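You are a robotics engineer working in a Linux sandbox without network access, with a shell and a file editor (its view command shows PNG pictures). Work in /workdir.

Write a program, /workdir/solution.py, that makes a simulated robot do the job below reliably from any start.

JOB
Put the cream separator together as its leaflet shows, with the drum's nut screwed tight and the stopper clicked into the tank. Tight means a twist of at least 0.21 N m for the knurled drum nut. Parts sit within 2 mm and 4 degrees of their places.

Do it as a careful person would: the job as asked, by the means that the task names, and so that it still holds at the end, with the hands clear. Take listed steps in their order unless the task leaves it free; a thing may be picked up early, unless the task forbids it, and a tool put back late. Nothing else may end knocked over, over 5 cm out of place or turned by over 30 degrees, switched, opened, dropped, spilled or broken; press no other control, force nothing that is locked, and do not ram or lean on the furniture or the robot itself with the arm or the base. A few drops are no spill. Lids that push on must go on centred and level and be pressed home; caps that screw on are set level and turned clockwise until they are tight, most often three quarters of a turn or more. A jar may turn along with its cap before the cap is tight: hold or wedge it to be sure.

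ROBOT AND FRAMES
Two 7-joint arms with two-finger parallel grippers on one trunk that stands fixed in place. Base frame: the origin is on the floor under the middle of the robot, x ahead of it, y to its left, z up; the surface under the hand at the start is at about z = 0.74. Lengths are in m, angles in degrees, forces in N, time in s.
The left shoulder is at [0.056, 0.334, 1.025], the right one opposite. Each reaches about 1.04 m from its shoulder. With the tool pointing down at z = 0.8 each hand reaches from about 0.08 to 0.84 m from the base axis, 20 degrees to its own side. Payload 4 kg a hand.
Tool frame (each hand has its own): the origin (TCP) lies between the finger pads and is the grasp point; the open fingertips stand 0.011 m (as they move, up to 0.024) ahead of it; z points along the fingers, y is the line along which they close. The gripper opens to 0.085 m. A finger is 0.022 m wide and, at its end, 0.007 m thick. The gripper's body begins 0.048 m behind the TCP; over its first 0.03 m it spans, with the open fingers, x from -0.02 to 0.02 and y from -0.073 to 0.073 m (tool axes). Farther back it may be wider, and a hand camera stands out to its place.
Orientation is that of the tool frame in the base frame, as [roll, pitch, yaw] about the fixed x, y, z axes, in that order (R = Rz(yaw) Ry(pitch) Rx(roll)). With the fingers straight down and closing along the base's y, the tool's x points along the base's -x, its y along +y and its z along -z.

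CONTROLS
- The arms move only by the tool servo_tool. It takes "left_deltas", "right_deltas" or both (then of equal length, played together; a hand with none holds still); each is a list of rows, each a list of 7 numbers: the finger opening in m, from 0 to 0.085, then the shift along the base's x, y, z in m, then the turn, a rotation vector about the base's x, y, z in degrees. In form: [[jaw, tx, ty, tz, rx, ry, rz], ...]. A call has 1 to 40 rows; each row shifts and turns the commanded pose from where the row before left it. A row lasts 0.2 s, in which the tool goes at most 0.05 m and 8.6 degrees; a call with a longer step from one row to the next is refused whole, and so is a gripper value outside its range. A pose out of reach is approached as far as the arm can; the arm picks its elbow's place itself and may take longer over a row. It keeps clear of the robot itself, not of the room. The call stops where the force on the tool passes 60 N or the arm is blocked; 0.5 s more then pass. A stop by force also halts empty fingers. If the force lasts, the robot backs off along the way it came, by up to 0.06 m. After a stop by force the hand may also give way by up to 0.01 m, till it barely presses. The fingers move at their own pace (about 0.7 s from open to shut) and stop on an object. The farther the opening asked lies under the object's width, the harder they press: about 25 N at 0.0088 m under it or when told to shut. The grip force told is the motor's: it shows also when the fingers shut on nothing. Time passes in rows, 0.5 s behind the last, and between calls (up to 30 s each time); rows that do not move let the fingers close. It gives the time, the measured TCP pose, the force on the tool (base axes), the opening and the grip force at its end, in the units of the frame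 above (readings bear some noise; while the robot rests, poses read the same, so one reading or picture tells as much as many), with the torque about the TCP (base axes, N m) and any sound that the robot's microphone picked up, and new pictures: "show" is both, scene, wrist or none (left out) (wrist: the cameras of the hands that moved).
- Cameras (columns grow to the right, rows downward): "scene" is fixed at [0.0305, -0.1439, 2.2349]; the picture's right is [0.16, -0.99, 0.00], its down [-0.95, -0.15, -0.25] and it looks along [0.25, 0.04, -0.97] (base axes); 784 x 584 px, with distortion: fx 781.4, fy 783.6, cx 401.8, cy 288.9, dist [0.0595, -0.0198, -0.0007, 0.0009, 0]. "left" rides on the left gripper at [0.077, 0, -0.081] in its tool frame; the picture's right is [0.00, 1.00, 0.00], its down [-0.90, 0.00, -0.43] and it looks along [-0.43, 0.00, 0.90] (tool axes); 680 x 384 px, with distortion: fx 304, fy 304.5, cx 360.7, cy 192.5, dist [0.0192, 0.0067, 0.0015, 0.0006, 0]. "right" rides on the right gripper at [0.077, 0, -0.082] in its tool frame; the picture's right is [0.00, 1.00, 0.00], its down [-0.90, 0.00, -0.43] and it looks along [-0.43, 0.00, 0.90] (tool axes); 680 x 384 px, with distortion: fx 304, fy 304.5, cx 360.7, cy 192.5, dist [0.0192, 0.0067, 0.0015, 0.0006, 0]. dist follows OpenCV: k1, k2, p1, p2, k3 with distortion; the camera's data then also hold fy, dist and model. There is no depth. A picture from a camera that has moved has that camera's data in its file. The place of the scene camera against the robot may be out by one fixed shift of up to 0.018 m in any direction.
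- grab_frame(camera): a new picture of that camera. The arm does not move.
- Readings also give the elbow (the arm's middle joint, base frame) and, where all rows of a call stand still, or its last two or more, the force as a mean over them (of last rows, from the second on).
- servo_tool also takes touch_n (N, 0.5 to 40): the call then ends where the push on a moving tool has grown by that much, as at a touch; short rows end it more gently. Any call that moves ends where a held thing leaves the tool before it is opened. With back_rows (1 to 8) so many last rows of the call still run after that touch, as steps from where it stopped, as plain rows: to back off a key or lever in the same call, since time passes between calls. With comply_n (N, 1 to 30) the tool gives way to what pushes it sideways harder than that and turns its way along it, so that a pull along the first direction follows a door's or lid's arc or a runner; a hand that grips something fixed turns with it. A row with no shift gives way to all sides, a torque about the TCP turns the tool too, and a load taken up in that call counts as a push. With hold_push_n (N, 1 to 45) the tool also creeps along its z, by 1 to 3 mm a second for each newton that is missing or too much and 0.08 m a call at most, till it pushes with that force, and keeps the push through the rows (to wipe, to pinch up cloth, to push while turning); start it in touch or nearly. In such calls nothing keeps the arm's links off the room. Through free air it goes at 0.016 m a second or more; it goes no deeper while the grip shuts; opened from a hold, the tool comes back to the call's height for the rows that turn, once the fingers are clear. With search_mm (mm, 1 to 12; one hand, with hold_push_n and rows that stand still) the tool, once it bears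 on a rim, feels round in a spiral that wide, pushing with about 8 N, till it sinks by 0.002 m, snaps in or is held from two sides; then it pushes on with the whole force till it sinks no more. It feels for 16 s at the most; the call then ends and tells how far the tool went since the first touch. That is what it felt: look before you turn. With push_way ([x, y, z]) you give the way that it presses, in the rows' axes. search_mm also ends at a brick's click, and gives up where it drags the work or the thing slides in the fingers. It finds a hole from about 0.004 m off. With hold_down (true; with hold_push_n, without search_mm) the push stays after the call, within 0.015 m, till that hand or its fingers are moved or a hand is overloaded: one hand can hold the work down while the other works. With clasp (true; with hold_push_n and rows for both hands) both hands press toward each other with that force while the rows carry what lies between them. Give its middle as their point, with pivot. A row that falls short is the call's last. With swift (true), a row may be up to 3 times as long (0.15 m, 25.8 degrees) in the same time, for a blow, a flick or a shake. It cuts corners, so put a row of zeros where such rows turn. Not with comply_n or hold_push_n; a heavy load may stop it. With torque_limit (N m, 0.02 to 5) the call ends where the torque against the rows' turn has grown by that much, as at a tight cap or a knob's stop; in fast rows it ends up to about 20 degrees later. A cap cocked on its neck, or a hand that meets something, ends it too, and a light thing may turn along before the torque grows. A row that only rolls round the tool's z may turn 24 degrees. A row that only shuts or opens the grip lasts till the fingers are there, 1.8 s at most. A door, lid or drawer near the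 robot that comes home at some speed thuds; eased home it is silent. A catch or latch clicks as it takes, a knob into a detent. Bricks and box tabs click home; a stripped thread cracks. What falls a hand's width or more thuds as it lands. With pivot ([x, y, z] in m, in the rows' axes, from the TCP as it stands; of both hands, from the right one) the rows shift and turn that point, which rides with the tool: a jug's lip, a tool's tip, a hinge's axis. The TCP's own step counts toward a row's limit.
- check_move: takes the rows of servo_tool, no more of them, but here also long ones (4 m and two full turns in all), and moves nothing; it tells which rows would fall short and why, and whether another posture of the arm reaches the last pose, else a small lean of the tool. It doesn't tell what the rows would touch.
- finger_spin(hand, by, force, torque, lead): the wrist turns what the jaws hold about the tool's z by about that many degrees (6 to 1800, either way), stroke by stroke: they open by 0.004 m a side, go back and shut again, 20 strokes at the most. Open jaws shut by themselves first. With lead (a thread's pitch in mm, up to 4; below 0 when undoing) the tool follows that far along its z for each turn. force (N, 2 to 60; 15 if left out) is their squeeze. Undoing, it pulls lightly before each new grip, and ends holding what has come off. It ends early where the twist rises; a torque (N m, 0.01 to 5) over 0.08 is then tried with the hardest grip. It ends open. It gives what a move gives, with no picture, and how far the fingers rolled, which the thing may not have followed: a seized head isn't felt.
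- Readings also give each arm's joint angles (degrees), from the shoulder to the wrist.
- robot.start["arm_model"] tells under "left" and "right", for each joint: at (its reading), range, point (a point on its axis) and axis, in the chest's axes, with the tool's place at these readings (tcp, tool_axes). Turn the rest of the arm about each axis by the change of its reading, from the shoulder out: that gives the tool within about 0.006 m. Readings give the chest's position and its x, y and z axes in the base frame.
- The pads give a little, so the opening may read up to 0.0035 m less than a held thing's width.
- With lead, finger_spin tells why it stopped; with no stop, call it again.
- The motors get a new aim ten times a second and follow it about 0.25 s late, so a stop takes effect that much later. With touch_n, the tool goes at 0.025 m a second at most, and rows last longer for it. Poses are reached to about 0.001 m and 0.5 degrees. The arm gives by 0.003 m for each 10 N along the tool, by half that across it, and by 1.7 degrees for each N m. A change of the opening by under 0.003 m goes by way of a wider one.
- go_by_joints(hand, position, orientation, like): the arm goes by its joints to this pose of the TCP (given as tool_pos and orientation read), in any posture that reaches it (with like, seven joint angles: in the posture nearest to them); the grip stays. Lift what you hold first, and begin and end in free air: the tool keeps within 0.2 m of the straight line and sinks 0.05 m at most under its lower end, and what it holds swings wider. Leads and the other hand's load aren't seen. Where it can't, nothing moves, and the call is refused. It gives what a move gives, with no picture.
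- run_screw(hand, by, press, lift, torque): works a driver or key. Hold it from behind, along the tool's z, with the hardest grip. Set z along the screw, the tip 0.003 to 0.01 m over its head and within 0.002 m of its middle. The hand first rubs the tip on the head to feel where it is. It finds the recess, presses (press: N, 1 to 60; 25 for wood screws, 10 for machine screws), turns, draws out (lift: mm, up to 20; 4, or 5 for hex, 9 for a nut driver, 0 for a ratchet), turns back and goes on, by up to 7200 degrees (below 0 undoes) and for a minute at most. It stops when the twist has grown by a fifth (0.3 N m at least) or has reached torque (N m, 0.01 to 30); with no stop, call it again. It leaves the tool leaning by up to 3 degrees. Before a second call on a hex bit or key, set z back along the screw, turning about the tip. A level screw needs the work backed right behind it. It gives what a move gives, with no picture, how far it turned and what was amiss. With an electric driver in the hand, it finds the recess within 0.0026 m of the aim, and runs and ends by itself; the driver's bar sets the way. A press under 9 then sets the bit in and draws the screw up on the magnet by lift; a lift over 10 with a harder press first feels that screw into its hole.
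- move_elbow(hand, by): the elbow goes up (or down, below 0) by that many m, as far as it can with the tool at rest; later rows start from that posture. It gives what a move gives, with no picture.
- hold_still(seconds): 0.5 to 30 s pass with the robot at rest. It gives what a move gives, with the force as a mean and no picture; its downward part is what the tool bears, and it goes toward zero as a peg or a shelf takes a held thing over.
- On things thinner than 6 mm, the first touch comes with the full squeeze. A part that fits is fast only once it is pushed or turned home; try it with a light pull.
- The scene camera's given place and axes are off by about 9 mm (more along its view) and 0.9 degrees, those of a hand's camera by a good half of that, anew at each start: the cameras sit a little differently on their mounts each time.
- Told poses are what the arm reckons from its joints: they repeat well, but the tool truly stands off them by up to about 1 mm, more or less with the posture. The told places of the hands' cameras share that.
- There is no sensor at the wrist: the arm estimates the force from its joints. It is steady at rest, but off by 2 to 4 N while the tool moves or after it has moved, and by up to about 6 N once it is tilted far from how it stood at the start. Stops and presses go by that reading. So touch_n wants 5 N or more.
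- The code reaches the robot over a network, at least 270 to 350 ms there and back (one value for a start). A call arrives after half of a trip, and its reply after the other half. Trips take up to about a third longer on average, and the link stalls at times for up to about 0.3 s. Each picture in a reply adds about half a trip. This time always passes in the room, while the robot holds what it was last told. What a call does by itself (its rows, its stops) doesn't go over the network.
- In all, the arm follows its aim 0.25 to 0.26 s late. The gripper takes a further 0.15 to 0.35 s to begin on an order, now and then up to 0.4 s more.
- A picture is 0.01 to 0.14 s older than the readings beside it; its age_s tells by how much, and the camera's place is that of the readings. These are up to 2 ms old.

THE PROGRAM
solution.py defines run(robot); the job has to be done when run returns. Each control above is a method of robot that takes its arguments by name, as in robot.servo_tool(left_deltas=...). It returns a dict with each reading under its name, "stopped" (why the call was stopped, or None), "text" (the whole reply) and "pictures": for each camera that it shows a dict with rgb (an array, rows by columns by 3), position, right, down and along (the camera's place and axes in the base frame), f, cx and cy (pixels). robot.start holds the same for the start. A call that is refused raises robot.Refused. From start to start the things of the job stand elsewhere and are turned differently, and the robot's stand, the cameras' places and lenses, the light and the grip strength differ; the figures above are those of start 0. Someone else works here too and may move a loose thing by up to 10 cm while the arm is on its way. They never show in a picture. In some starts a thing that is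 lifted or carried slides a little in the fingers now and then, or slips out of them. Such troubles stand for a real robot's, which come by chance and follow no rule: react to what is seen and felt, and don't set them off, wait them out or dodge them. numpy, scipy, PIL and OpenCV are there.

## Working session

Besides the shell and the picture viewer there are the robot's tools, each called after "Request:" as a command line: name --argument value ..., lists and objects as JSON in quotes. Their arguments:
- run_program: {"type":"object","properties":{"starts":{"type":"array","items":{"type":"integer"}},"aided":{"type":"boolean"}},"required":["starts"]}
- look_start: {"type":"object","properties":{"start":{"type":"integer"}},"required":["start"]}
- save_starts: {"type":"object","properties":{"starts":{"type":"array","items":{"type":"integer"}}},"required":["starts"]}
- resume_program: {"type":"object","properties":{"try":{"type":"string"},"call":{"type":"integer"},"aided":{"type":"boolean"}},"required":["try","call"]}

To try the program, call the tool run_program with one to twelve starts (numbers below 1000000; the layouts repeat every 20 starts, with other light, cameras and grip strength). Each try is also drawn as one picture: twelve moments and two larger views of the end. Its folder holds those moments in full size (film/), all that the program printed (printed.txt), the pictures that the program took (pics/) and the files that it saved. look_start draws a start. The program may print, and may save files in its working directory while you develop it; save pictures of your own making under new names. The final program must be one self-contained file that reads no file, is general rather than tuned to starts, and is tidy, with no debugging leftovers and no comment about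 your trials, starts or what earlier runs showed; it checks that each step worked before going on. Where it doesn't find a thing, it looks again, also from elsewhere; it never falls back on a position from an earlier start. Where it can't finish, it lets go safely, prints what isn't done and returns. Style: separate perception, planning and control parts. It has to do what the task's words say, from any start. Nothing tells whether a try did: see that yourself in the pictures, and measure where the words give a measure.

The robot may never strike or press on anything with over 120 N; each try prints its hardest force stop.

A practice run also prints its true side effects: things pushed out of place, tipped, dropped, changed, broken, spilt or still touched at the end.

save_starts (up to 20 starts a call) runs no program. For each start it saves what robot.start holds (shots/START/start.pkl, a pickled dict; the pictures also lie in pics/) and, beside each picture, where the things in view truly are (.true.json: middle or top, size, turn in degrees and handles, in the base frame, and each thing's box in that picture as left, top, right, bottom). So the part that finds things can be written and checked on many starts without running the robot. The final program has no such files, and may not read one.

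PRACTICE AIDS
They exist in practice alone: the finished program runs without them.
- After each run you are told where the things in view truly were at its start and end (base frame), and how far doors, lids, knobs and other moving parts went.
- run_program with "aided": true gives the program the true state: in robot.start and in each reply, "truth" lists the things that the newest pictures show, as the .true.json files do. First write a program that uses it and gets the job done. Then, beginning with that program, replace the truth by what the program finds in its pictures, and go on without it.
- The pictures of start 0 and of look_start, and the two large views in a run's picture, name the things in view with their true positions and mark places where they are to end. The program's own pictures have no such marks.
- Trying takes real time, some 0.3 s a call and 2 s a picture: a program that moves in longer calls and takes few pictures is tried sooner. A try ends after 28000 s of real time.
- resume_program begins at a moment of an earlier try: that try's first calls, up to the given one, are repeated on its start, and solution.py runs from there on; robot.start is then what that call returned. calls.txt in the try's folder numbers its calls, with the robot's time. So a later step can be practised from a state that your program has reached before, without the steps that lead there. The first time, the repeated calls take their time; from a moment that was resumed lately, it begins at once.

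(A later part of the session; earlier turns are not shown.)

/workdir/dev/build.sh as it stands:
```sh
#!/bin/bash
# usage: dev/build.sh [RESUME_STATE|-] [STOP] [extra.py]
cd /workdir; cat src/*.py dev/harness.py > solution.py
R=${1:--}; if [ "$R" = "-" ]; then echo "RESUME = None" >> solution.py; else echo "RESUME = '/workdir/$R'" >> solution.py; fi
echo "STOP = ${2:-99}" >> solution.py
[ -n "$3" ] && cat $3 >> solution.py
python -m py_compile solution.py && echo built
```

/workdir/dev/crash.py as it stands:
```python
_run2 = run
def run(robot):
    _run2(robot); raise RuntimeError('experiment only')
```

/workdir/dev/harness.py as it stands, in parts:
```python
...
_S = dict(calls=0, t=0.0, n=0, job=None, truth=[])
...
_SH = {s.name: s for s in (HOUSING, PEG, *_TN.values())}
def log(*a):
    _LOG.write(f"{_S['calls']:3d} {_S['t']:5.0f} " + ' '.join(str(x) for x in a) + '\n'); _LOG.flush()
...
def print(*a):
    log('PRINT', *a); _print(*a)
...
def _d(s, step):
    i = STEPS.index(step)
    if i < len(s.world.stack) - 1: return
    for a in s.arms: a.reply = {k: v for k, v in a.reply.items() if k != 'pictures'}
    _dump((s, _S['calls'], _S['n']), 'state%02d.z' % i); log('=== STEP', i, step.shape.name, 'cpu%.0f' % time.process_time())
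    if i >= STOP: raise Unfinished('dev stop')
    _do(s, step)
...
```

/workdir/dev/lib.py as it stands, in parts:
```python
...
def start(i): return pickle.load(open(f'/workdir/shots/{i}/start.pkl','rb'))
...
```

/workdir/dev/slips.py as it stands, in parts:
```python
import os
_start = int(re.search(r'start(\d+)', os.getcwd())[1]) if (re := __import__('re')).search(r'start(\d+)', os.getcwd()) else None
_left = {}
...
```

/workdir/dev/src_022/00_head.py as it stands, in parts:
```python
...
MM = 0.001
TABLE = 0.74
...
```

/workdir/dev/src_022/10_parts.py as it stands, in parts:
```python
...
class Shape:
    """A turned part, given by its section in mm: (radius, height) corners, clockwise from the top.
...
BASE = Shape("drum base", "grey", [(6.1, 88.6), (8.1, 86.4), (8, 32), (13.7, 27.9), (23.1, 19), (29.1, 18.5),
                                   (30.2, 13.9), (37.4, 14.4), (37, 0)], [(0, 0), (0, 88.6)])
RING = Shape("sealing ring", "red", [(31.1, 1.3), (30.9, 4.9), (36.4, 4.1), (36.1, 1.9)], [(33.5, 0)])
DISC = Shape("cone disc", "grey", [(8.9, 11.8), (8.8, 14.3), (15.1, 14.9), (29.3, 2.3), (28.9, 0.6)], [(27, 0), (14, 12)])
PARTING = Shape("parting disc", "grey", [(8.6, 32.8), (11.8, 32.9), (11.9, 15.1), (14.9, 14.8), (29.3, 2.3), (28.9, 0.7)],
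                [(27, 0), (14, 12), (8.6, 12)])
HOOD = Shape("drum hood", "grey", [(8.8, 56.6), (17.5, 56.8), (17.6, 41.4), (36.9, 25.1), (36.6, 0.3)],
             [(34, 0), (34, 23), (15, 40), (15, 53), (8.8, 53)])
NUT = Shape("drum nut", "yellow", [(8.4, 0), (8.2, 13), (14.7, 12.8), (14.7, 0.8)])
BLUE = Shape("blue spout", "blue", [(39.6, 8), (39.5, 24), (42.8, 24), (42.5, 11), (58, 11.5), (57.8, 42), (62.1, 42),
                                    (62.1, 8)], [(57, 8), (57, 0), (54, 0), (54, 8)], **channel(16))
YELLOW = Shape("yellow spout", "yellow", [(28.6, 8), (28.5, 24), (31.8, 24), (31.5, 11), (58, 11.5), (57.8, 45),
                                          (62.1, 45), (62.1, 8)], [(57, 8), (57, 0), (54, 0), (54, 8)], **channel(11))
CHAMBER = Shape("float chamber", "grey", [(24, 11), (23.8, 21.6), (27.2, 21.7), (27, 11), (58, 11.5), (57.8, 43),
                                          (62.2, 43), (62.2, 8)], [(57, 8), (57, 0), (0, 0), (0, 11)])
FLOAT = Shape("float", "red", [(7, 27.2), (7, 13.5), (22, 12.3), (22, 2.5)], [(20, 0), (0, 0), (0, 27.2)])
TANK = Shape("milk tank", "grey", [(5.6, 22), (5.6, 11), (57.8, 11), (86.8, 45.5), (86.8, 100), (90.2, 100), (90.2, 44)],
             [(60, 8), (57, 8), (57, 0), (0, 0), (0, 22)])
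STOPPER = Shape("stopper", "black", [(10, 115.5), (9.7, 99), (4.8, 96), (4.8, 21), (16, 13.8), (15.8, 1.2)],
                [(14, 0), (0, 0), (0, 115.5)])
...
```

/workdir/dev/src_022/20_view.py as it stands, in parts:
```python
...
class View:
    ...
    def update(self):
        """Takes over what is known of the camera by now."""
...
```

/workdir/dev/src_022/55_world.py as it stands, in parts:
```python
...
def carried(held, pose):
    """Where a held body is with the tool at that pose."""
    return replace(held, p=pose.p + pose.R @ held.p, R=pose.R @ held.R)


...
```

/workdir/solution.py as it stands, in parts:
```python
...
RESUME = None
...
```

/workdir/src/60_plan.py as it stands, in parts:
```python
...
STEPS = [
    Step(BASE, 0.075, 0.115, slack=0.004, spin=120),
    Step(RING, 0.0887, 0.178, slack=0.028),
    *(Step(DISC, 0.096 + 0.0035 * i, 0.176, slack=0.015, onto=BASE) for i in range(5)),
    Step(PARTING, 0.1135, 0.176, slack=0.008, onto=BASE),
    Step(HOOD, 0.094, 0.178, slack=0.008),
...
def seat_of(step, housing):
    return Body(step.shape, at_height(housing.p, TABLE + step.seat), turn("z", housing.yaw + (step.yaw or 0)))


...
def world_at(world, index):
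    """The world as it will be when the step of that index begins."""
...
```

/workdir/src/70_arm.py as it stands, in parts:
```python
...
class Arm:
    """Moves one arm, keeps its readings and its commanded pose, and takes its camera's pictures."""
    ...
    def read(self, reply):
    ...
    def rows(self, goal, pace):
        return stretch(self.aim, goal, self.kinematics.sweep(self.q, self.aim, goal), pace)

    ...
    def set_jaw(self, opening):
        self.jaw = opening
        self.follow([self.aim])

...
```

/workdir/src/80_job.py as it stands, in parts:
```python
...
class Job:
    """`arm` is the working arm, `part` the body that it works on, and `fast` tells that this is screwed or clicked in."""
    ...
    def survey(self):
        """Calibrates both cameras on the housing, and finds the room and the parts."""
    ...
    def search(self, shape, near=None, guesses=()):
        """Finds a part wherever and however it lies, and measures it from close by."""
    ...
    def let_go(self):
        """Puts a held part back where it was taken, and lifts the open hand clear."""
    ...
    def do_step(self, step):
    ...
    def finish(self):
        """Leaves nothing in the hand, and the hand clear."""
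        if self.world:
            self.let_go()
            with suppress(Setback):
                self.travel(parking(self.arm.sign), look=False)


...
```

```bash
cd /workdir; grep -h "DROP" runs/017_*/log.txt | awk -F'|' '{split($5,a," "); split($4,c," "); printf "%s|%s/%.0f\n",$2,a[1],c[3]}' | sort | awk -F'|' '{s[$1]=s[$1]" "$2} END{for(k in s) print k":"s[k]}'; grep -h "unseen" runs/017_*/log.txt; for r in runs/019_start*; do echo "== $r"; grep -h "INJECT\|PRINT\|measure" $r/log.txt | cut -c1-150 | awk '/INJECT/{printf "\n%s",$0} /measure/{printf " | m:%s", $0 ~ /None/ ? "None" : substr($0,index($0,"tilt"),9)} /PRINT/{sub(/.*: /,""); printf " | %s", substr($0,1,22)}'; echo; done 2>/dev/null | cut -c1-250
```

```text
 blue spout : 0/21 0/761 0/761 69/791
 yellow spout : 0/762 0/762 0/762 29/788 90/788
 stopper : 0/798 0/798 0/798 93/753 93/753 93/753 93/753
 drum hood : 0/777 0/777 122/844
 milk tank : 0/790 0/790 17/827 27/810
 sealing ring : 0/751 10/749 138/765 18/762 19/781 23/765 29/768 70/797
 float chamber : 0/761 0/761 0/761 12/773 2/805 24/782
 drum base : 0/793 112/763 9/789
 parting disc : 0/831 120/758 120/758 15/763 36/779
 drum nut : 0/746 180/821
 float : 0/754 0/754 0/754 0/829 136/754 136/754
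 cone disc : 0/747 0/747 0/750 0/756 0/756 0/756 0/756 0/756 0/756 14/754 157/752 17/755 180/756 32/770 32/770 32/770 32/770 33/771 37/772 49/775 61/777 61/778
== runs/019_start80

 24   109 INJECT drum base | it has slipped out of  | m:tilt0.0 y
 60   199 INJECT sealing ring | it has slipped out of  | m:tilt0.0 y
 94   282 INJECT cone disc | it has slipped out of  | m:tilt0.0 y
127   368 INJECT cone disc | it has slipped out of  | m:tilt0.0 y
163   457 INJECT cone disc | it has slipped out of  | m:tilt39.4 
198   553 INJECT cone disc | it has slipped out of  | m:tilt0.1 y
227   628 INJECT cone disc | it has slipped out of  | m:tilt0.0 y
253   701 INJECT parting disc | it has slipped out of  | m:tilt0.1 y
280   775 INJECT drum hood | it has slipped out of  | m:tilt0.0 y
== runs/019_start81

 21   105 INJECT blue spout | it has slipped out of  | m:tilt0.2 y | it has slipped out of  | m:tilt0.3 y
 62   229 INJECT yellow spout | it has slipped out of  | m:tilt0.1 y
104   340 INJECT float chamber | it has slipped out of  | m:tilt0.0 y
136   418 INJECT float | it has slipped out of  | m:tilt0.0 y
155   467 INJECT float | it has slipped out of  | m:tilt0.0 y | the fingers didn't clo | m:tilt0.1 y
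193   582 INJECT milk tank | it has slipped out of  | m:tilt0.1 y | it isn't seen in its p | m:None | m:None | 260   836 PRINT STOPPE
== runs/019_start82

 22   109 INJECT drum base | it has slipped out of  | m:tilt0.1 y
 56   193 INJECT sealing ring | it has slipped out of  | m:tilt0.1 y
 92   279 INJECT cone disc | it has slipped out of  | m:tilt0.1 y
117   351 INJECT cone disc | it has slipped out of  | m:tilt0.1 y
151   434 INJECT cone disc | it has slipped out of  | m:tilt0.1 y
181   511 INJECT cone disc | it has slipped out of  | m:tilt0.0 y
211   590 INJECT cone disc | it has slipped out of  | m:tilt0.0 y
242   669 INJECT parting disc | it has slipped out of  | m:tilt0.1 y
274   751 INJECT drum hood | it has slipped out of  | m:tilt0.0 y
== runs/019_start83

 24   110 INJECT blue spout | it has slipped out of  | m:tilt0.4 y
 58   199 INJECT yellow spout | it has slipped out of  | m:tilt0.5 y
 91   284 INJECT float chamber | it has slipped out of  | m:tilt0.2 y
121   370 INJECT float | it has slipped out of  | m:tilt0.0 y
138   418 INJECT float | it has slipped out of  | m:tilt0.0 y
170   500 INJECT milk tank | it has slipped out of  | m:tilt0.2 y
200   578 INJECT stopper | it has slipped out of  | m:tilt0.2 y
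220   635 INJECT stopper | it has slipped out of  | m:tilt0.2 y
236   685 INJECT stopper | it has slipped out of  | m:tilt0.1 y
== runs/019_start84

 27   114 INJECT drum base | it has slipped out of  | m:tilt0.2 y
 59   192 INJECT sealing ring | it has slipped out of  | m:tilt0.2 y
 92   273 INJECT cone disc | it has slipped out of  | m:tilt0.1 y
121   359 INJECT cone disc | it has slipped out of  | m:tilt0.2 y
156   441 INJECT cone disc | it has slipped out of  | m:tilt0.1 y
192   527 INJECT cone disc | it has slipped out of  | m:tilt0.1 y
222   604 INJECT cone disc | it has slipped out of  | m:tilt0.1 y
254   681 INJECT parting disc | it has slipped out of  | m:tilt0.1 y
283   756 INJECT drum hood | it has slipped out of  | m:tilt0.1 y
== runs/019_start85

 26   109 INJECT blue spout | it has slipped out of  | m:tilt0.3 y
 63   203 INJECT yellow spout | it has slipped out of  | m:tilt0.2 y
 96   288 INJECT float chamber | it has slipped out of  | m:tilt0.2 y
127   380 INJECT float | it has slipped out of  | m:tilt0.1 y
146   425 INJECT float | it has slipped out of  | m:tilt0.0 y
178   504 INJECT milk tank | it has slipped out of  | m:tilt0.1 y
207   581 INJECT stopper | it has slipped out of  | m:tilt93.2  | 220   626 PRINT STOPPE
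== runs/019_start86

 26   114 INJECT drum base | it has slipped out of  | m:tilt0.2 y
 59   196 INJECT sealing ring | it has slipped out of  | m:tilt0.1 y | it isn't seen in its p | m:tilt0.1 y
102   313 INJECT cone disc | it has slipped out of  | m:tilt0.1 y
136   394 INJECT cone disc | it has slipped out of  | m:tilt0.1 y
168   473 INJECT cone disc | it has slipped out of  | m:tilt0.0 y
200   554 INJECT cone disc | it has slipped out of  | m:tilt0.2 y
228   628 INJECT cone disc | it has slipped out of  | m:tilt0.1 y
263   715 INJECT parting disc | it has slipped out of  | m:tilt0.1 y
295   794 INJECT drum hood | it has slipped out of  | m:tilt0.2 y
== runs/019_start87

 24   108 INJECT blue spout | it has slipped out of  | m:tilt0.2 y
 50   188 INJECT yellow spout | it has slipped out of  | m:tilt0.3 y
 84   278 INJECT float chamber | it has slipped out of  | m:tilt0.2 y
117   366 INJECT float | it has slipped out of  | m:tilt0.0 y
136   415 INJECT float | it has slipped out of  | m:tilt0.1 y
175   504 INJECT milk tank | it has slipped out of  | m:tilt0.2 y
208   590 INJECT stopper | it has slipped out of  | m:tilt0.2 y
227   650 INJECT stopper | it has slipped out of  | m:tilt0.2 y
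246   706 INJECT stopper | it has slipped out of  | m:tilt93.1  | m:tilt93.1 
```

```bash
cd /workdir; cat > dev/carrydrops.py <<'E'
import os, re
_start = int(re.search(r'start(\d+)', os.getcwd())[1])
_rng = np.random.default_rng(_start)
_left = {}
_bring, _follow = Job.bring, Arm.follow
def _br(s, plan):
    if _left.get(s.part.shape, 0) > 0 and plan.step in STEPS and (s.part.shape is not DISC or id(s.part) not in _left):
        _left[s.part.shape] -= 1; _left[id(s.part)] = 1; _S['inject'] = True
    return _bring(s, plan)
Job.bring = _br
def _fo(arm, poses, **o):
    if not _S.pop('inject', False): return _follow(arm, poses, **o)
    k = int(_rng.random() * max(1, len(poses) - 2)); rows = []
    if k > 34: _follow(arm, poses[:k - 30]); poses = poses[k - 30:]; k = 30
    for i, pose in enumerate(poses[:k + 3]):
        rows.append([float(v) for v in (arm.jaw if i < k else min(.085, arm.grip.width + .02), *(pose.p - arm.aim.p), *Rotation.from_matrix(pose.R @ arm.aim.R.T).as_rotvec(degrees=True))]); arm.aim = pose
    log('INJECT', arm.held.shape.name, k, len(poses), carried(arm.held, poses[min(k + 1, len(poses) - 1)]).p * 1000)
    arm.read(arm.robot.servo_tool(**{arm.side + '_deltas': rows})); arm.aim = arm.pose
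    arm.set_jaw(arm.grip.shut); return False
Arm.follow = _fo
def _run(robot):
    job = Job(robot); job.survey(); w = job.world
    outer = _start % 2
    _left.update({BLUE: 1, YELLOW: 1, CHAMBER: 1, FLOAT: 1, TANK: 1, STOPPER: 1} if outer else {BASE: _start % 4 == 0, RING: 1, DISC: 3, PARTING: 1, HOOD: 1, NUT: 1})
    if outer and not RESUME: job.world = w = world_at(w, 10)
    for i, step in list(enumerate(STEPS))[len(w.stack) - 1:16 if outer else 10]:
        try: job.do_step(step)
        except (Unfinished, Setback, robot.Refused) as e:
            print('FAILED', step.shape.name, e)
            if step.shape in (BASE, HOOD, NUT, CHAMBER, TANK, STOPPER) or 'dev stop' in str(e): break
            job.let_go(); b = job.part; w.loose.remove(b); w.loose.append(replace(b, shape=Shape('lost', b.shape.paint, b.shape.circles / MM, b.shape.section[len(b.shape.circles):] / MM, blocks=b.shape.blocks / MM)))
            _SH['lost'] = w.loose[-1].shape
            w.stack.append(seat_of(step, w.stack[0]))
            if step.shape in (BLUE, YELLOW):
                d = STEPS[i + 1].seat - step.seat
                for st in STEPS[i + 1:]: st.seat -= d; st.clear -= d
                w.stack[-1].p[2] = TABLE + .02
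    job.finish()
E
cat dev/carrydrops.py dev/crash.py > /tmp/x.py; dev/build.sh - 99 /tmp/x.py
```

```text
built
```

Request:
run_program --starts '[116,117,118,119,108,109,110,111]' --aided true

```text
start 116: the program crashed; ended at 1529 s after 453 calls; force stops 0; side effects: none; picture: runs/023_start116/film.png
truly, at the start (base frame, m): drum base middle [0.36, 0.011, 0.784], turned -111.0 degrees; red sealing ring middle [0.556, 0.404, 0.761], turned -83.0 degrees; cone disc middle [0.367, 0.377, 0.771], turned -83.0 degrees; cone disc middle [0.378, 0.283, 0.771], turned -83.0 degrees; cone disc middle [0.39, 0.188, 0.771], turned -83.0 degrees; cone disc middle [0.457, 0.387, 0.771], turned -83.0 degrees; cone disc middle [0.468, 0.293, 0.771], turned -83.0 degrees; white parting disc middle [0.479, 0.199, 0.781], turned -83.0 degrees; drum hood middle [0.567, 0.305, 0.777], turned -83.0 degrees; blue skim milk spout middle [0.383, -0.214, 0.761], turned -91.0 degrees; yellow cream spout middle [0.73, -0.102, 0.762], turned -110.0 degrees; white float chamber middle [0.336, -0.419, 0.761], turned 49.0 degrees; red float middle [0.582, -0.23, 0.754], turned 130.0 degrees; milk tank middle [0.734, -0.348, 0.79], turned 172.0 degrees; knurled drum nut middle [0.588, -0.108, 0.746], turned 114.0 degrees; tank stopper middle [0.599, -0.324, 0.798], turned 5.0 degrees
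truly, at the end (base frame, m): drum base middle [0.534, 0.01, 0.859], turned 174.0 degrees; red sealing ring middle [0.534, 0.011, 0.831], turned -122.0 degrees; cone disc middle [0.416, 0.157, 0.756], turned -143.0 degrees; drum hood middle [0.534, 0.011, 0.862], turned -110.0 degrees; blue skim milk spout middle [0.383, -0.214, 0.761], turned -91.0 degrees; yellow cream spout middle [0.73, -0.102, 0.762], turned -110.0 degrees; white float chamber middle [0.336, -0.419, 0.761], turned 49.0 degrees; red float middle [0.582, -0.23, 0.754], turned 130.0 degrees; milk tank middle [0.734, -0.348, 0.79], turned 172.0 degrees; knurled drum nut middle [0.534, 0.01, 0.897], turned -50.0 degrees; tank stopper middle [0.599, -0.324, 0.798], turned 5.0 degrees; drying board middle [0.478, 0.294, 0.76], turned -83.0 degrees; sprouter lid middle [0.394, 0.62, 0.756], turned -90.0 degrees
drum base: it has slipped out of the fingers; trying again
sealing ring: it has slipped out of the fingers; trying again
cone disc: it has slipped out of the fingers; trying again
cone disc: it sits badly in the fingers; trying again
cone disc: the hand was stopped on its way; trying again
FAILED cone disc there is no way to take the cone disc
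cone disc: it has slipped out of the fingers; trying again
cone disc: the fingers didn't close on it; trying again
cone disc: it has slipped out of the fingers; trying again
cone disc: it isn't where it was; trying again
cone disc: it has slipped out of the fingers; trying again
parting disc: it has slipped out of the fingers; trying again
drum hood: it has slipped out of the fingers; trying again
drum nut: it has slipped out of the fingers; trying again
Traceback (most recent call last):
  File "solution.py", line 2098, in run
    _run2(robot); raise RuntimeError('experiment only')
                  ^^^^^^^^^^^^^^^^^^^^^^^^^^^^^^^^^^^^^
RuntimeError: experiment only

start 117: the program crashed; ended at 871 s after 264 calls; force stops 0; side effects: none; picture: runs/023_start117/film.png
truly, at the start (base frame, m): drum base middle [0.531, 0.12, 0.793], turned -84.0 degrees; red sealing ring middle [0.511, 0.319, 0.761], turned -84.0 degrees; cone disc middle [0.322, 0.294, 0.771], turned -84.0 degrees; cone disc middle [0.332, 0.2, 0.771], turned -84.0 degrees; cone disc middle [0.342, 0.105, 0.771], turned -84.0 degrees; cone disc middle [0.412, 0.304, 0.771], turned -84.0 degrees; cone disc middle [0.421, 0.209, 0.771], turned -84.0 degrees; white parting disc middle [0.431, 0.115, 0.781], turned -84.0 degrees; drum hood middle [0.521, 0.219, 0.777], turned -84.0 degrees; blue skim milk spout middle [0.317, -0.262, 0.761], turned -90.0 degrees; yellow cream spout middle [0.485, -0.313, 0.762], turned -85.0 degrees; white float chamber middle [0.365, -0.498, 0.761], turned -88.0 degrees; red float middle [0.612, -0.155, 0.754], turned -49.0 degrees; milk tank middle [0.661, -0.381, 0.79], turned -109.0 degrees; knurled drum nut middle [0.338, -0.012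, 0.746], turned -54.0 degrees; tank stopper middle [0.474, -0.455, 0.798], turned 83.0 degrees
truly, at the end (base frame, m): drum base middle [0.531, 0.12, 0.793], turned -84.0 degrees; red sealing ring middle [0.511, 0.319, 0.761], turned -84.0 degrees; cone disc middle [0.322, 0.294, 0.771], turned -84.0 degrees; cone disc middle [0.332, 0.2, 0.771], turned -84.0 degrees; cone disc middle [0.342, 0.105, 0.771], turned -84.0 degrees; cone disc middle [0.412, 0.304, 0.771], turned -84.0 degrees; cone disc middle [0.421, 0.209, 0.771], turned -84.0 degrees; white parting disc middle [0.431, 0.115, 0.781], turned -84.0 degrees; drum hood middle [0.521, 0.219, 0.777], turned -84.0 degrees; blue skim milk spout middle [0.458, -0.065, 0.849], turned 135.0 degrees; yellow cream spout middle [0.458, -0.115, 0.885], turned -135.0 degrees; milk tank middle [0.484, -0.091, 0.987], turned -80.0 degrees; knurled drum nut middle [0.337, -0.01, 0.746], turned -53.0 degrees; tank stopper middle [0.484, -0.091, 1.007], turned -87.0 degrees; sprouter lid middle [0.344, 0.52, 0.756], turned -90.0 degrees; drying board middle [0.431, 0.21, 0.76], turned -84.0 degrees
blue spout: it has slipped out of the fingers; trying again
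yellow spout: it has slipped out of the fingers; trying again
float chamber: it has slipped out of the fingers; trying again
float: it has slipped out of the fingers; trying again
milk tank: it has slipped out of the fingers; trying again
stopper: it has slipped out of the fingers; trying again
stopper: it has slid in the fingers; trying again
Traceback (most recent call last):
  File "solution.py", line 2098, in run
    _run2(robot); raise RuntimeError('experiment only')
                  ^^^^^^^^^^^^^^^^^^^^^^^^^^^^^^^^^^^^^
RuntimeError: experiment only

start 118: the program crashed; ended at 3320 s after 1012 calls; force stops 0; side effects: none; picture: runs/023_start118/film.png
truly, at the start (base frame, m): drum base middle [0.652, -0.184, 0.784], turned 85.0 degrees; red sealing ring middle [0.504, 0.33, 0.761], turned -90.0 degrees; cone disc middle [0.314, 0.325, 0.771], turned -90.0 degrees; cone disc middle [0.314, 0.23, 0.771], turned -90.0 degrees; cone disc middle [0.314, 0.135, 0.771], turned -90.0 degrees; cone disc middle [0.404, 0.325, 0.771], turned -90.0 degrees; cone disc middle [0.404, 0.23, 0.771], turned -90.0 degrees; white parting disc middle [0.404, 0.135, 0.781], turned -90.0 degrees; drum hood middle [0.515, 0.423, 0.768], turned 13.0 degrees; blue skim milk spout middle [0.326, -0.245, 0.761], turned -108.0 degrees; yellow cream spout middle [0.508, -0.243, 0.762], turned -84.0 degrees; white float chamber middle [0.385, -0.477, 0.761], turned -40.0 degrees; red float middle [0.286, -0.093, 0.754], turned -87.0 degrees; milk tank middle [0.594, -0.425, 0.79], turned -90.0 degrees; knurled drum nut middle [0.299, 0.035, 0.746], turned 11.0 degrees; tank stopper middle [0.771, -0.182, 0.798], turned -128.0 degrees
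truly, at the end (base frame, m): 
 its place; trying again
cone disc: it isn't seen in its place; trying again
cone disc: it isn't seen in its place; trying again
cone disc: it isn't seen in its place; trying again
cone disc: it isn't seen in its place; trying again
cone disc: it has slid in the fingers; trying again
cone disc: nothing bears it where it belongs; trying again
cone disc: there is no clear way for the hand; trying again
cone disc: nothing bears it where it belongs; trying again
FAILED cone disc the cone disc couldn't be put in its place
cone disc: it has slipped out of the fingers; trying again
cone disc: it has slipped out of the fingers; trying again
cone disc: it isn't seen in its place; trying again
cone disc: the fingers didn't close on it; trying again
cone disc: the fingers didn't close on it; trying again
cone disc: the fingers didn't close on it; trying again
cone disc: the fingers didn't close on it; trying again
cone disc: the fingers didn't close on it; trying again
cone disc: it has slipped out of the fingers; trying again
cone disc: the fingers met something on their way down; trying again
FAILED cone disc there is no way to take the cone disc
cone disc: it isn't seen in its place; trying again
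parting disc: it has slipped out of the fingers; trying again
parting disc: it isn't seen in its place; trying again
FAILED parting disc the parting disc wasn't found
drum hood: it has slipped out of the fingers; trying again
drum hood: it isn't seen in its place; trying again
drum hood: it isn't seen in its place; trying again
drum hood: it isn't seen in its place; trying again
drum hood: it isn't seen in its place; trying again
drum hood: it isn't seen in its place; trying again
drum hood: it isn't seen in its place; trying again
drum hood: it isn't seen in its place; trying again
drum hood: it isn't seen in its place; trying again
drum hood: it isn't seen in its place; trying again
drum hood: it isn't seen in its place; trying again
drum hood: it isn't seen in its place; trying again
FAILED drum hood the drum hood couldn't be put in its place
Traceback (most recent call last):
  File "solution.py", line 2098, in run
    _run2(robot); raise RuntimeError('experiment only')
                  ^^^^^^^^^^^^^^^^^^^^^^^^^^^^^^^^^^^^^
RuntimeError: experiment only

start 119: the program crashed; ended at 1509 s after 449 calls; force stops 0; side effects: cs tank was dropped, not set down; cs chamber was dropped, not set down; cs skim was dropped, not set down; cs cream was dropped, not set down; picture: runs/023_start119/film.png
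truly, at the start (base frame, m): drum base middle [0.338, 0.054, 0.784], turned -82.0 degrees; red sealing ring middle [0.521, 0.37, 0.761], turned -97.0 degrees; cone disc middle [0.331, 0.389, 0.771], turned -97.0 degrees; cone disc middle [0.319, 0.295, 0.771], turned -97.0 degrees; cone disc middle [0.307, 0.201, 0.771], turned -97.0 degrees; cone disc middle [0.421, 0.378, 0.771], turned -97.0 degrees; cone disc middle [0.409, 0.283, 0.771], turned -97.0 degrees; white parting disc middle [0.397, 0.189, 0.781], turned -97.0 degrees; drum hood middle [0.508, 0.271, 0.777], turned -97.0 degrees; blue skim milk spout middle [0.334, -0.256, 0.761], turned -90.0 degrees; yellow cream spout middle [0.707, -0.196, 0.762], turned -18.0 degrees; white float chamber middle [0.355, -0.475, 0.761], turned 145.0 degrees; red float middle [0.29, -0.046, 0.754], turned 177.0 degrees; milk tank middle [0.595, -0.403, 0.79], turned -89.0 degrees; knurled drum nut middle [0.258, 0.027, 0.746], turned 98.0 degrees; tank stopper middle [0.498, -0.233, 0.798], turned 64.0 degrees
truly, at the end (base frame, m): drum base middle [0.338, 0.054, 0.784], turned -82.0 degrees; red sealing ring middle [0.521, 0.37, 0.761], turned -97.0 degrees; cone disc middle [0.331, 0.389, 0.771], turned -97.0 degrees; cone disc middle [0.319, 0.295, 0.771], turned -97.0 degrees; cone disc middle [0.307, 0.201, 0.771], turned -97.0 degrees; cone disc middle [0.421, 0.378, 0.771], turned -97.0 degrees; cone disc middle [0.409, 0.283, 0.771], turned -97.0 degrees; white parting disc middle [0.397, 0.189, 0.781], turned -97.0 degrees; drum hood middle [0.508, 0.271, 0.777], turned -97.0 degrees; blue skim milk spout middle [0.458, -0.014, 0.849], turned 136.0 degrees; yellow cream spout middle [0.457,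 -0.063, 0.885], turned -137.0 degrees; white float chamber middle [0.484, -0.039, 0.922], turned -95.0 degrees; milk tank middle [0.485, -0.038, 0.987], turned -18.0 degrees; knurled drum nut middle [0.256, 0.028, 0.746], turned 96.0 degrees; tank stopper middle [0.485, -0.038, 1.007], turned 13.0 degrees; drying board middle [0.419, 0.282, 0.76], turned -97.0 degrees
blue spout: it has slipped out of the fingers; trying again
yellow spout: it has slipped out of the fingers; trying again
float chamber: it has slipped out of the fingers; trying again
float: it isn't where it was; trying again
float: it has slipped out of the fingers; trying again
milk tank: it has slipped out of the fingers; trying again
milk tank: it isn't where it was; trying again
milk tank: it doesn't go down to its place; trying again
stopper: it isn't where it was; trying again
stopper: it isn't where it was; trying again
stopper: it has slid in the fingers; trying again
stopper: it has slid in the fingers; trying again
stopper: it has slipped out of the fingers; trying again
FAILED stopper the stopper couldn't be put in its place
Traceback (most recent call last):
  File "solution.py", line 2098, in run
    _run2(robot); raise RuntimeError('experiment only')
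                  ^^^^^^^^^^^^^^^^^^^^^^^^^^^^^^^^^^^^^
RuntimeError: experiment only

start 108: the program crashed; ended at 151 s after 34 calls; force stops 0; side effects: none; picture: runs/023_start108/film.png
truly, at the start (base frame, m): drum base middle [0.526, 0.064, 0.789], turned -2.0 degrees; red sealing ring middle [0.666, 0.342, 0.761], turned -93.0 degrees; cone disc middle [0.476, 0.347, 0.771], turned -93.0 degrees; cone disc middle [0.471, 0.252, 0.771], turned -93.0 degrees; cone disc middle [0.466, 0.157, 0.771], turned -93.0 degrees; cone disc middle [0.566, 0.342, 0.771], turned -93.0 degrees; cone disc middle [0.561, 0.247, 0.771], turned -93.0 degrees; white parting disc middle [0.556, 0.152, 0.781], turned -93.0 degrees; drum hood middle [0.677, 0.159, 0.777], turned 158.0 degrees; blue skim milk spout middle [0.468, -0.26, 0.761], turned -95.0 degrees; yellow cream spout middle [0.824, -0.205, 0.762], turned -110.0 degrees; white float chamber middle [0.477, -0.458, 0.761], turned 105.0 degrees; red float middle [0.59, -0.176, 0.754], turned -112.0 degrees; milk tank middle [0.744, -0.425, 0.79], turned -90.0 degrees; knurled drum nut middle [0.432, -0.04, 0.746], turned -11.0 degrees; tank stopper middle [0.605, -0.326, 0.798], turned -107.0 degrees
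truly, at the end (base frame, m): drum base middle [0.751, -0.163, 0.763], turned 33.0 degrees; red sealing ring middle [0.666, 0.342, 0.761], turned -93.0 degrees; cone disc middle [0.476, 0.347, 0.771], turned -93.0 degrees; cone disc middle [0.471, 0.252, 0.771], turned -93.0 degrees; cone disc middle [0.466, 0.157, 0.771], turned -93.0 degrees; cone disc middle [0.566, 0.342, 0.771], turned -93.0 degrees; cone disc middle [0.561, 0.247, 0.771], turned -93.0 degrees; white parting disc middle [0.556, 0.152, 0.781], turned -93.0 degrees; drum hood middle [0.677, 0.159, 0.777], turned 158.0 degrees; blue skim milk spout middle [0.468, -0.26, 0.761], turned -95.0 degrees; yellow cream spout middle [0.825, -0.205, 0.762], turned -110.0 degrees; white float chamber middle [0.477, -0.458, 0.761], turned 105.0 degrees; red float middle [0.59, -0.176, 0.754], turned -112.0 degrees; milk tank middle [0.744, -0.425, 0.79], turned -90.0 degrees; knurled drum nut middle [0.432, -0.04, 0.746], turned -11.0 degrees; tank stopper middle [0.605, -0.326, 0.798], turned -107.0 degrees
drum base: it has slipped out of the fingers; trying again
FAILED drum base there is no way to take the drum base
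Traceback (most recent call last):
  File "solution.py", line 2098, in run
    _run2(robot); raise RuntimeError('experiment only')
                  ^^^^^^^^^^^^^^^^^^^^^^^^^^^^^^^^^^^^^
RuntimeError: experiment only

start 109: the program crashed; ended at 887 s after 255 calls; force stops 0; side effects: cs cream on the floor; picture: runs/023_start109/film.png
truly, at the start (base frame, m): drum base middle [0.649, 0.166, 0.793], turned -133.0 degrees; red sealing ring middle [0.628, 0.409, 0.761], turned -90.0 degrees; cone disc middle [0.438, 0.403, 0.771], turned -90.0 degrees; cone disc middle [0.438, 0.308, 0.771], turned -90.0 degrees; cone disc middle [0.439, 0.213, 0.771], turned -90.0 degrees; cone disc middle [0.528, 0.403, 0.771], turned -90.0 degrees; cone disc middle [0.528, 0.308, 0.771], turned -90.0 degrees; white parting disc middle [0.529, 0.213, 0.781], turned -90.0 degrees; drum hood middle [0.628, 0.309, 0.777], turned -90.0 degrees; blue skim milk spout middle [0.472, -0.138, 0.761], turned -70.0 degrees; yellow cream spout middle [0.847, -0.123, 0.762], turned 53.0 degrees; white float chamber middle [0.456, -0.362, 0.761], turned 114.0 degrees; red float middle [0.449, 0.029, 0.754], turned -31.0 degrees; milk tank middle [0.777, -0.364, 0.79], turned 79.0 degrees; knurled drum nut middle [0.542, 0.109, 0.746], turned -121.0 degrees; tank stopper middle [0.606, -0.434, 0.798], turned -127.0 degrees
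truly, at the end (base frame, m): drum base middle [0.649, 0.166, 0.793], turned -133.0 degrees; red sealing ring middle [0.628, 0.409, 0.761], turned -90.0 degrees; cone disc middle [0.438, 0.403, 0.771], turned -90.0 degrees; cone disc middle [0.438, 0.308, 0.771], turned -90.0 degrees; cone disc middle [0.439, 0.213, 0.771], turned -90.0 degrees; cone disc middle [0.528, 0.403, 0.771], turned -90.0 degrees; cone disc middle [0.528, 0.308, 0.771], turned -90.0 degrees; white parting disc middle [0.529, 0.213, 0.781], turned -90.0 degrees; drum hood middle [0.628, 0.309, 0.777], turned -90.0 degrees; blue skim milk spout middle [0.609, 0.035, 0.849], turned 136.0 degrees; yellow cream spout middle [0.36, -0.149, 0.022], turned 127.0 degrees; red float middle [0.634, 0.01, 0.888], turned -48.0 degrees; milk tank middle [0.634, 0.01, 0.949], turned 111.0 degrees; knurled drum nut middle [0.542, 0.109, 0.746], turned -121.0 degrees; tank stopper middle [0.634, 0.01, 0.969], turned -64.0 degrees; drying board middle [0.538, 0.308, 0.76], turned -90.0 degrees
blue spout: it has slipped out of the fingers; trying again
yellow spout: it has slipped out of the fingers; trying again
FAILED yellow spout the yellow spout wasn't found
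float chamber: it has slipped out of the fingers; trying again
float: it isn't where it was; trying again
float: it has slipped out of the fingers; trying again
milk tank: it has slipped out of the fingers; trying again
stopper: it has slipped out of the fingers; trying again
Traceback (most recent call last):
  File "solution.py", line 2098, in run
    _run2(robot); raise RuntimeError('experiment only')
                  ^^^^^^^^^^^^^^^^^^^^^^^^^^^^^^^^^^^^^
RuntimeError: experiment only

start 110: the program crashed; ended at 3308 s after 1019 calls; force stops 0; side effects: none; picture: runs/023_start110/film.png
truly, at the start (base frame, m): drum base middle [0.525, 0.148, 0.793], turned 143.0 degrees; red sealing ring middle [0.511, 0.361, 0.761], turned -96.0 degrees; cone disc middle [0.322, 0.378, 0.771], turned -96.0 degrees; cone disc middle [0.311, 0.283, 0.771], turned -96.0 degrees; cone disc middle [0.3, 0.189, 0.771], turned -96.0 degrees; cone disc middle [0.411, 0.368, 0.771], turned -96.0 degrees; cone disc middle [0.4, 0.273, 0.771], turned -96.0 degrees; white parting disc middle [0.39, 0.179, 0.781], turned -96.0 degrees; drum hood middle [0.5, 0.262, 0.777], turned -96.0 degrees; blue skim milk spout middle [0.334, -0.206, 0.761], turned -90.0 degrees; yellow cream spout middle [0.716, -0.069, 0.762], turned 19.0 degrees; white float chamber middle [0.329, -0.405, 0.761], turned 144.0 degrees; red float middle [0.565, -0.096, 0.754], turned -88.0 degrees; milk tank middle [0.616, -0.375, 0.79], turned -92.0 degrees; tank stopper middle [0.358, -0.043, 0.798], turned -4.0 degrees; drying board middle [0.41, 0.272, 0.76], turned -96.0 degrees
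truly, at the end (base frame, m): drum base middle [0.484, 0.01, 0.859], turned 86.0 degrees; red sealing ring middle [0.484, 0.011, 0.831], turned -137.0 degrees; cone disc middle [0.436, 0.104, 0.756], turned -115.0 degrees; cone disc middle [0.392, 0.078, 0.747], turned -83.0 degrees; cone disc middle [0.437, 0.111, 0.761], turned -123.0 degrees; drum hood middle [0.483, 0.01, 0.867], turned -127.0 degrees; blue skim milk spout middle [0.334, -0.206, 0.761], turned -90.0 degrees; yellow cream spout middle [0.716, -0.069, 0.762], turned 19.0 degrees; white float chamber middle [0.329, -0.405, 0.761], turned 144.0 degrees; red float middle [0.565, -0.096, 0.754], turned -88.0 degrees; milk tank middle [0.616, -0.375, 0.79], turned -92.0 degrees; knurled drum nut middle [0.29, -0.012, 0.746], turned -97.0 degrees; tank stopper middle [0.358, -0.043, 0.798], turned -4.0 degrees; drying board middle [0.395, 0.268, 0.76], turned -100.0 degrees; separator leaflet middle [0.706, 0.284, 0.873], turned -93.0 degrees; sprouter lid middle [0.344, 0.62, 0.756], turned -90.0 degrees
't go down to its place; trying again
cone disc: it doesn't go down to its place; trying again
cone disc: the fingers didn't close on it; trying again
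cone disc: it doesn't go down to its place; trying again
cone disc: it doesn't go down to its place; trying again
cone disc: it doesn't go down to its place; trying again
FAILED cone disc the cone disc couldn't be put in its place
cone disc: it isn't seen in its place; trying again
cone disc: the fingers met something on their way down; trying again
cone disc: the fingers met something on their way down; trying again
cone disc: the fingers met something on their way down; trying again
cone disc: the fingers met something on their way down; trying again
cone disc: the fingers met something on their way down; trying again
cone disc: the fingers met something on their way down; trying again
cone disc: the fingers met something on their way down; trying again
cone disc: the fingers met something on their way down; trying again
cone disc: the fingers met something on their way down; trying again
cone disc: the fingers met something on their way down; trying again
FAILED cone disc the cone disc couldn't be put in its place
cone disc: it isn't seen in its place; trying again
FAILED cone disc the cone disc wasn't found
parting disc: it isn't where it was; trying again
FAILED parting disc the parting disc wasn't found
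drum hood: it isn't where it was; trying again
drum hood: it has slipped out of the fingers; trying again
drum hood: it isn't seen in its place; trying again
drum hood: it isn't seen in its place; trying again
drum hood: it isn't seen in its place; trying again
drum hood: it isn't seen in its place; trying again
drum hood: it isn't seen in its place; trying again
drum hood: it isn't seen in its place; trying again
drum hood: it isn't seen in its place; trying again
drum hood: it isn't seen in its place; trying again
drum hood: it isn't seen in its place; trying again
drum hood: it isn't seen in its place; trying again
FAILED drum hood the drum hood couldn't be put in its place
Traceback (most recent call last):
  File "solution.py", line 2098, in run
    _run2(robot); raise RuntimeError('experiment only')
                  ^^^^^^^^^^^^^^^^^^^^^^^^^^^^^^^^^^^^^
RuntimeError: experiment only

start 111: the program crashed; ended at 927 s after 271 calls; force stops 0; side effects: none; picture: runs/023_start111/film.png
truly, at the start (base frame, m): drum base middle [0.551, 0.17, 0.793], turned 79.0 degrees; red sealing ring middle [0.535, 0.38, 0.761], turned -90.0 degrees; cone disc middle [0.345, 0.375, 0.771], turned -90.0 degrees; cone disc middle [0.345, 0.28, 0.771], turned -90.0 degrees; cone disc middle [0.345, 0.185, 0.771], turned -90.0 degrees; cone disc middle [0.435, 0.375, 0.771], turned -90.0 degrees; cone disc middle [0.435, 0.28, 0.771], turned -90.0 degrees; white parting disc middle [0.435, 0.185, 0.781], turned -90.0 degrees; drum hood middle [0.398, 0.467, 0.773], turned -5.0 degrees; blue skim milk spout middle [0.381, -0.185, 0.761], turned -97.0 degrees; yellow cream spout middle [0.538, -0.179, 0.762], turned -93.0 degrees; white float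 chamber middle [0.413, -0.402, 0.761], turned 14.0 degrees; red float middle [0.362, -0.037, 0.754], turned -104.0 degrees; milk tank middle [0.717, -0.362, 0.79], turned -95.0 degrees; knurled drum nut middle [0.457, -0.045, 0.746], turned -77.0 degrees; tank stopper middle [0.693, -0.201, 0.798], turned 123.0 degrees
truly, at the end (base frame, m): drum base middle [0.551, 0.17, 0.793], turned 79.0 degrees; red sealing ring middle [0.535, 0.38, 0.761], turned -90.0 degrees; cone disc middle [0.345, 0.375, 0.771], turned -90.0 degrees; cone disc middle [0.345, 0.28, 0.771], turned -90.0 degrees; cone disc middle [0.345, 0.185, 0.771], turned -90.0 degrees; cone disc middle [0.435, 0.375, 0.771], turned -90.0 degrees; cone disc middle [0.435, 0.28, 0.771], turned -90.0 degrees; white parting disc middle [0.435, 0.185, 0.781], turned -90.0 degrees; drum hood middle [0.398, 0.467, 0.773], turned -5.0 degrees; blue skim milk spout middle [0.508, 0.036, 0.849], turned 135.0 degrees; yellow cream spout middle [0.508, -0.014, 0.885], turned -136.0 degrees; milk tank middle [0.534, 0.01, 0.987], turned -16.0 degrees; knurled drum nut middle [0.457, -0.045, 0.746], turned -77.0 degrees; tank stopper middle [0.501, -0.087, 0.753], turned 72.0 degrees; drying board middle [0.445, 0.28, 0.76], turned -90.0 degrees; sprouter lid middle [0.394, 0.62, 0.756], turned -90.0 degrees
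blue spout: it has slipped out of the fingers; trying again
yellow spout: it has slipped out of the fingers; trying again
float chamber: it has slipped out of the fingers; trying again
float: it has slipped out of the fingers; trying again
milk tank: it isn't where it was; trying again
milk tank: it has slipped out of the fingers; trying again
stopper: it isn't where it was; trying again
stopper: it has slipped out of the fingers; trying again
stopper: the fingers met something on their way down; trying again
FAILED stopper there is no way to take the stopper
Traceback (most recent call last):
  File "solution.py", line 2098, in run
    _run2(robot); raise RuntimeError('experiment only')
                  ^^^^^^^^^^^^^^^^^^^^^^^^^^^^^^^^^^^^^
RuntimeError: experiment only
```

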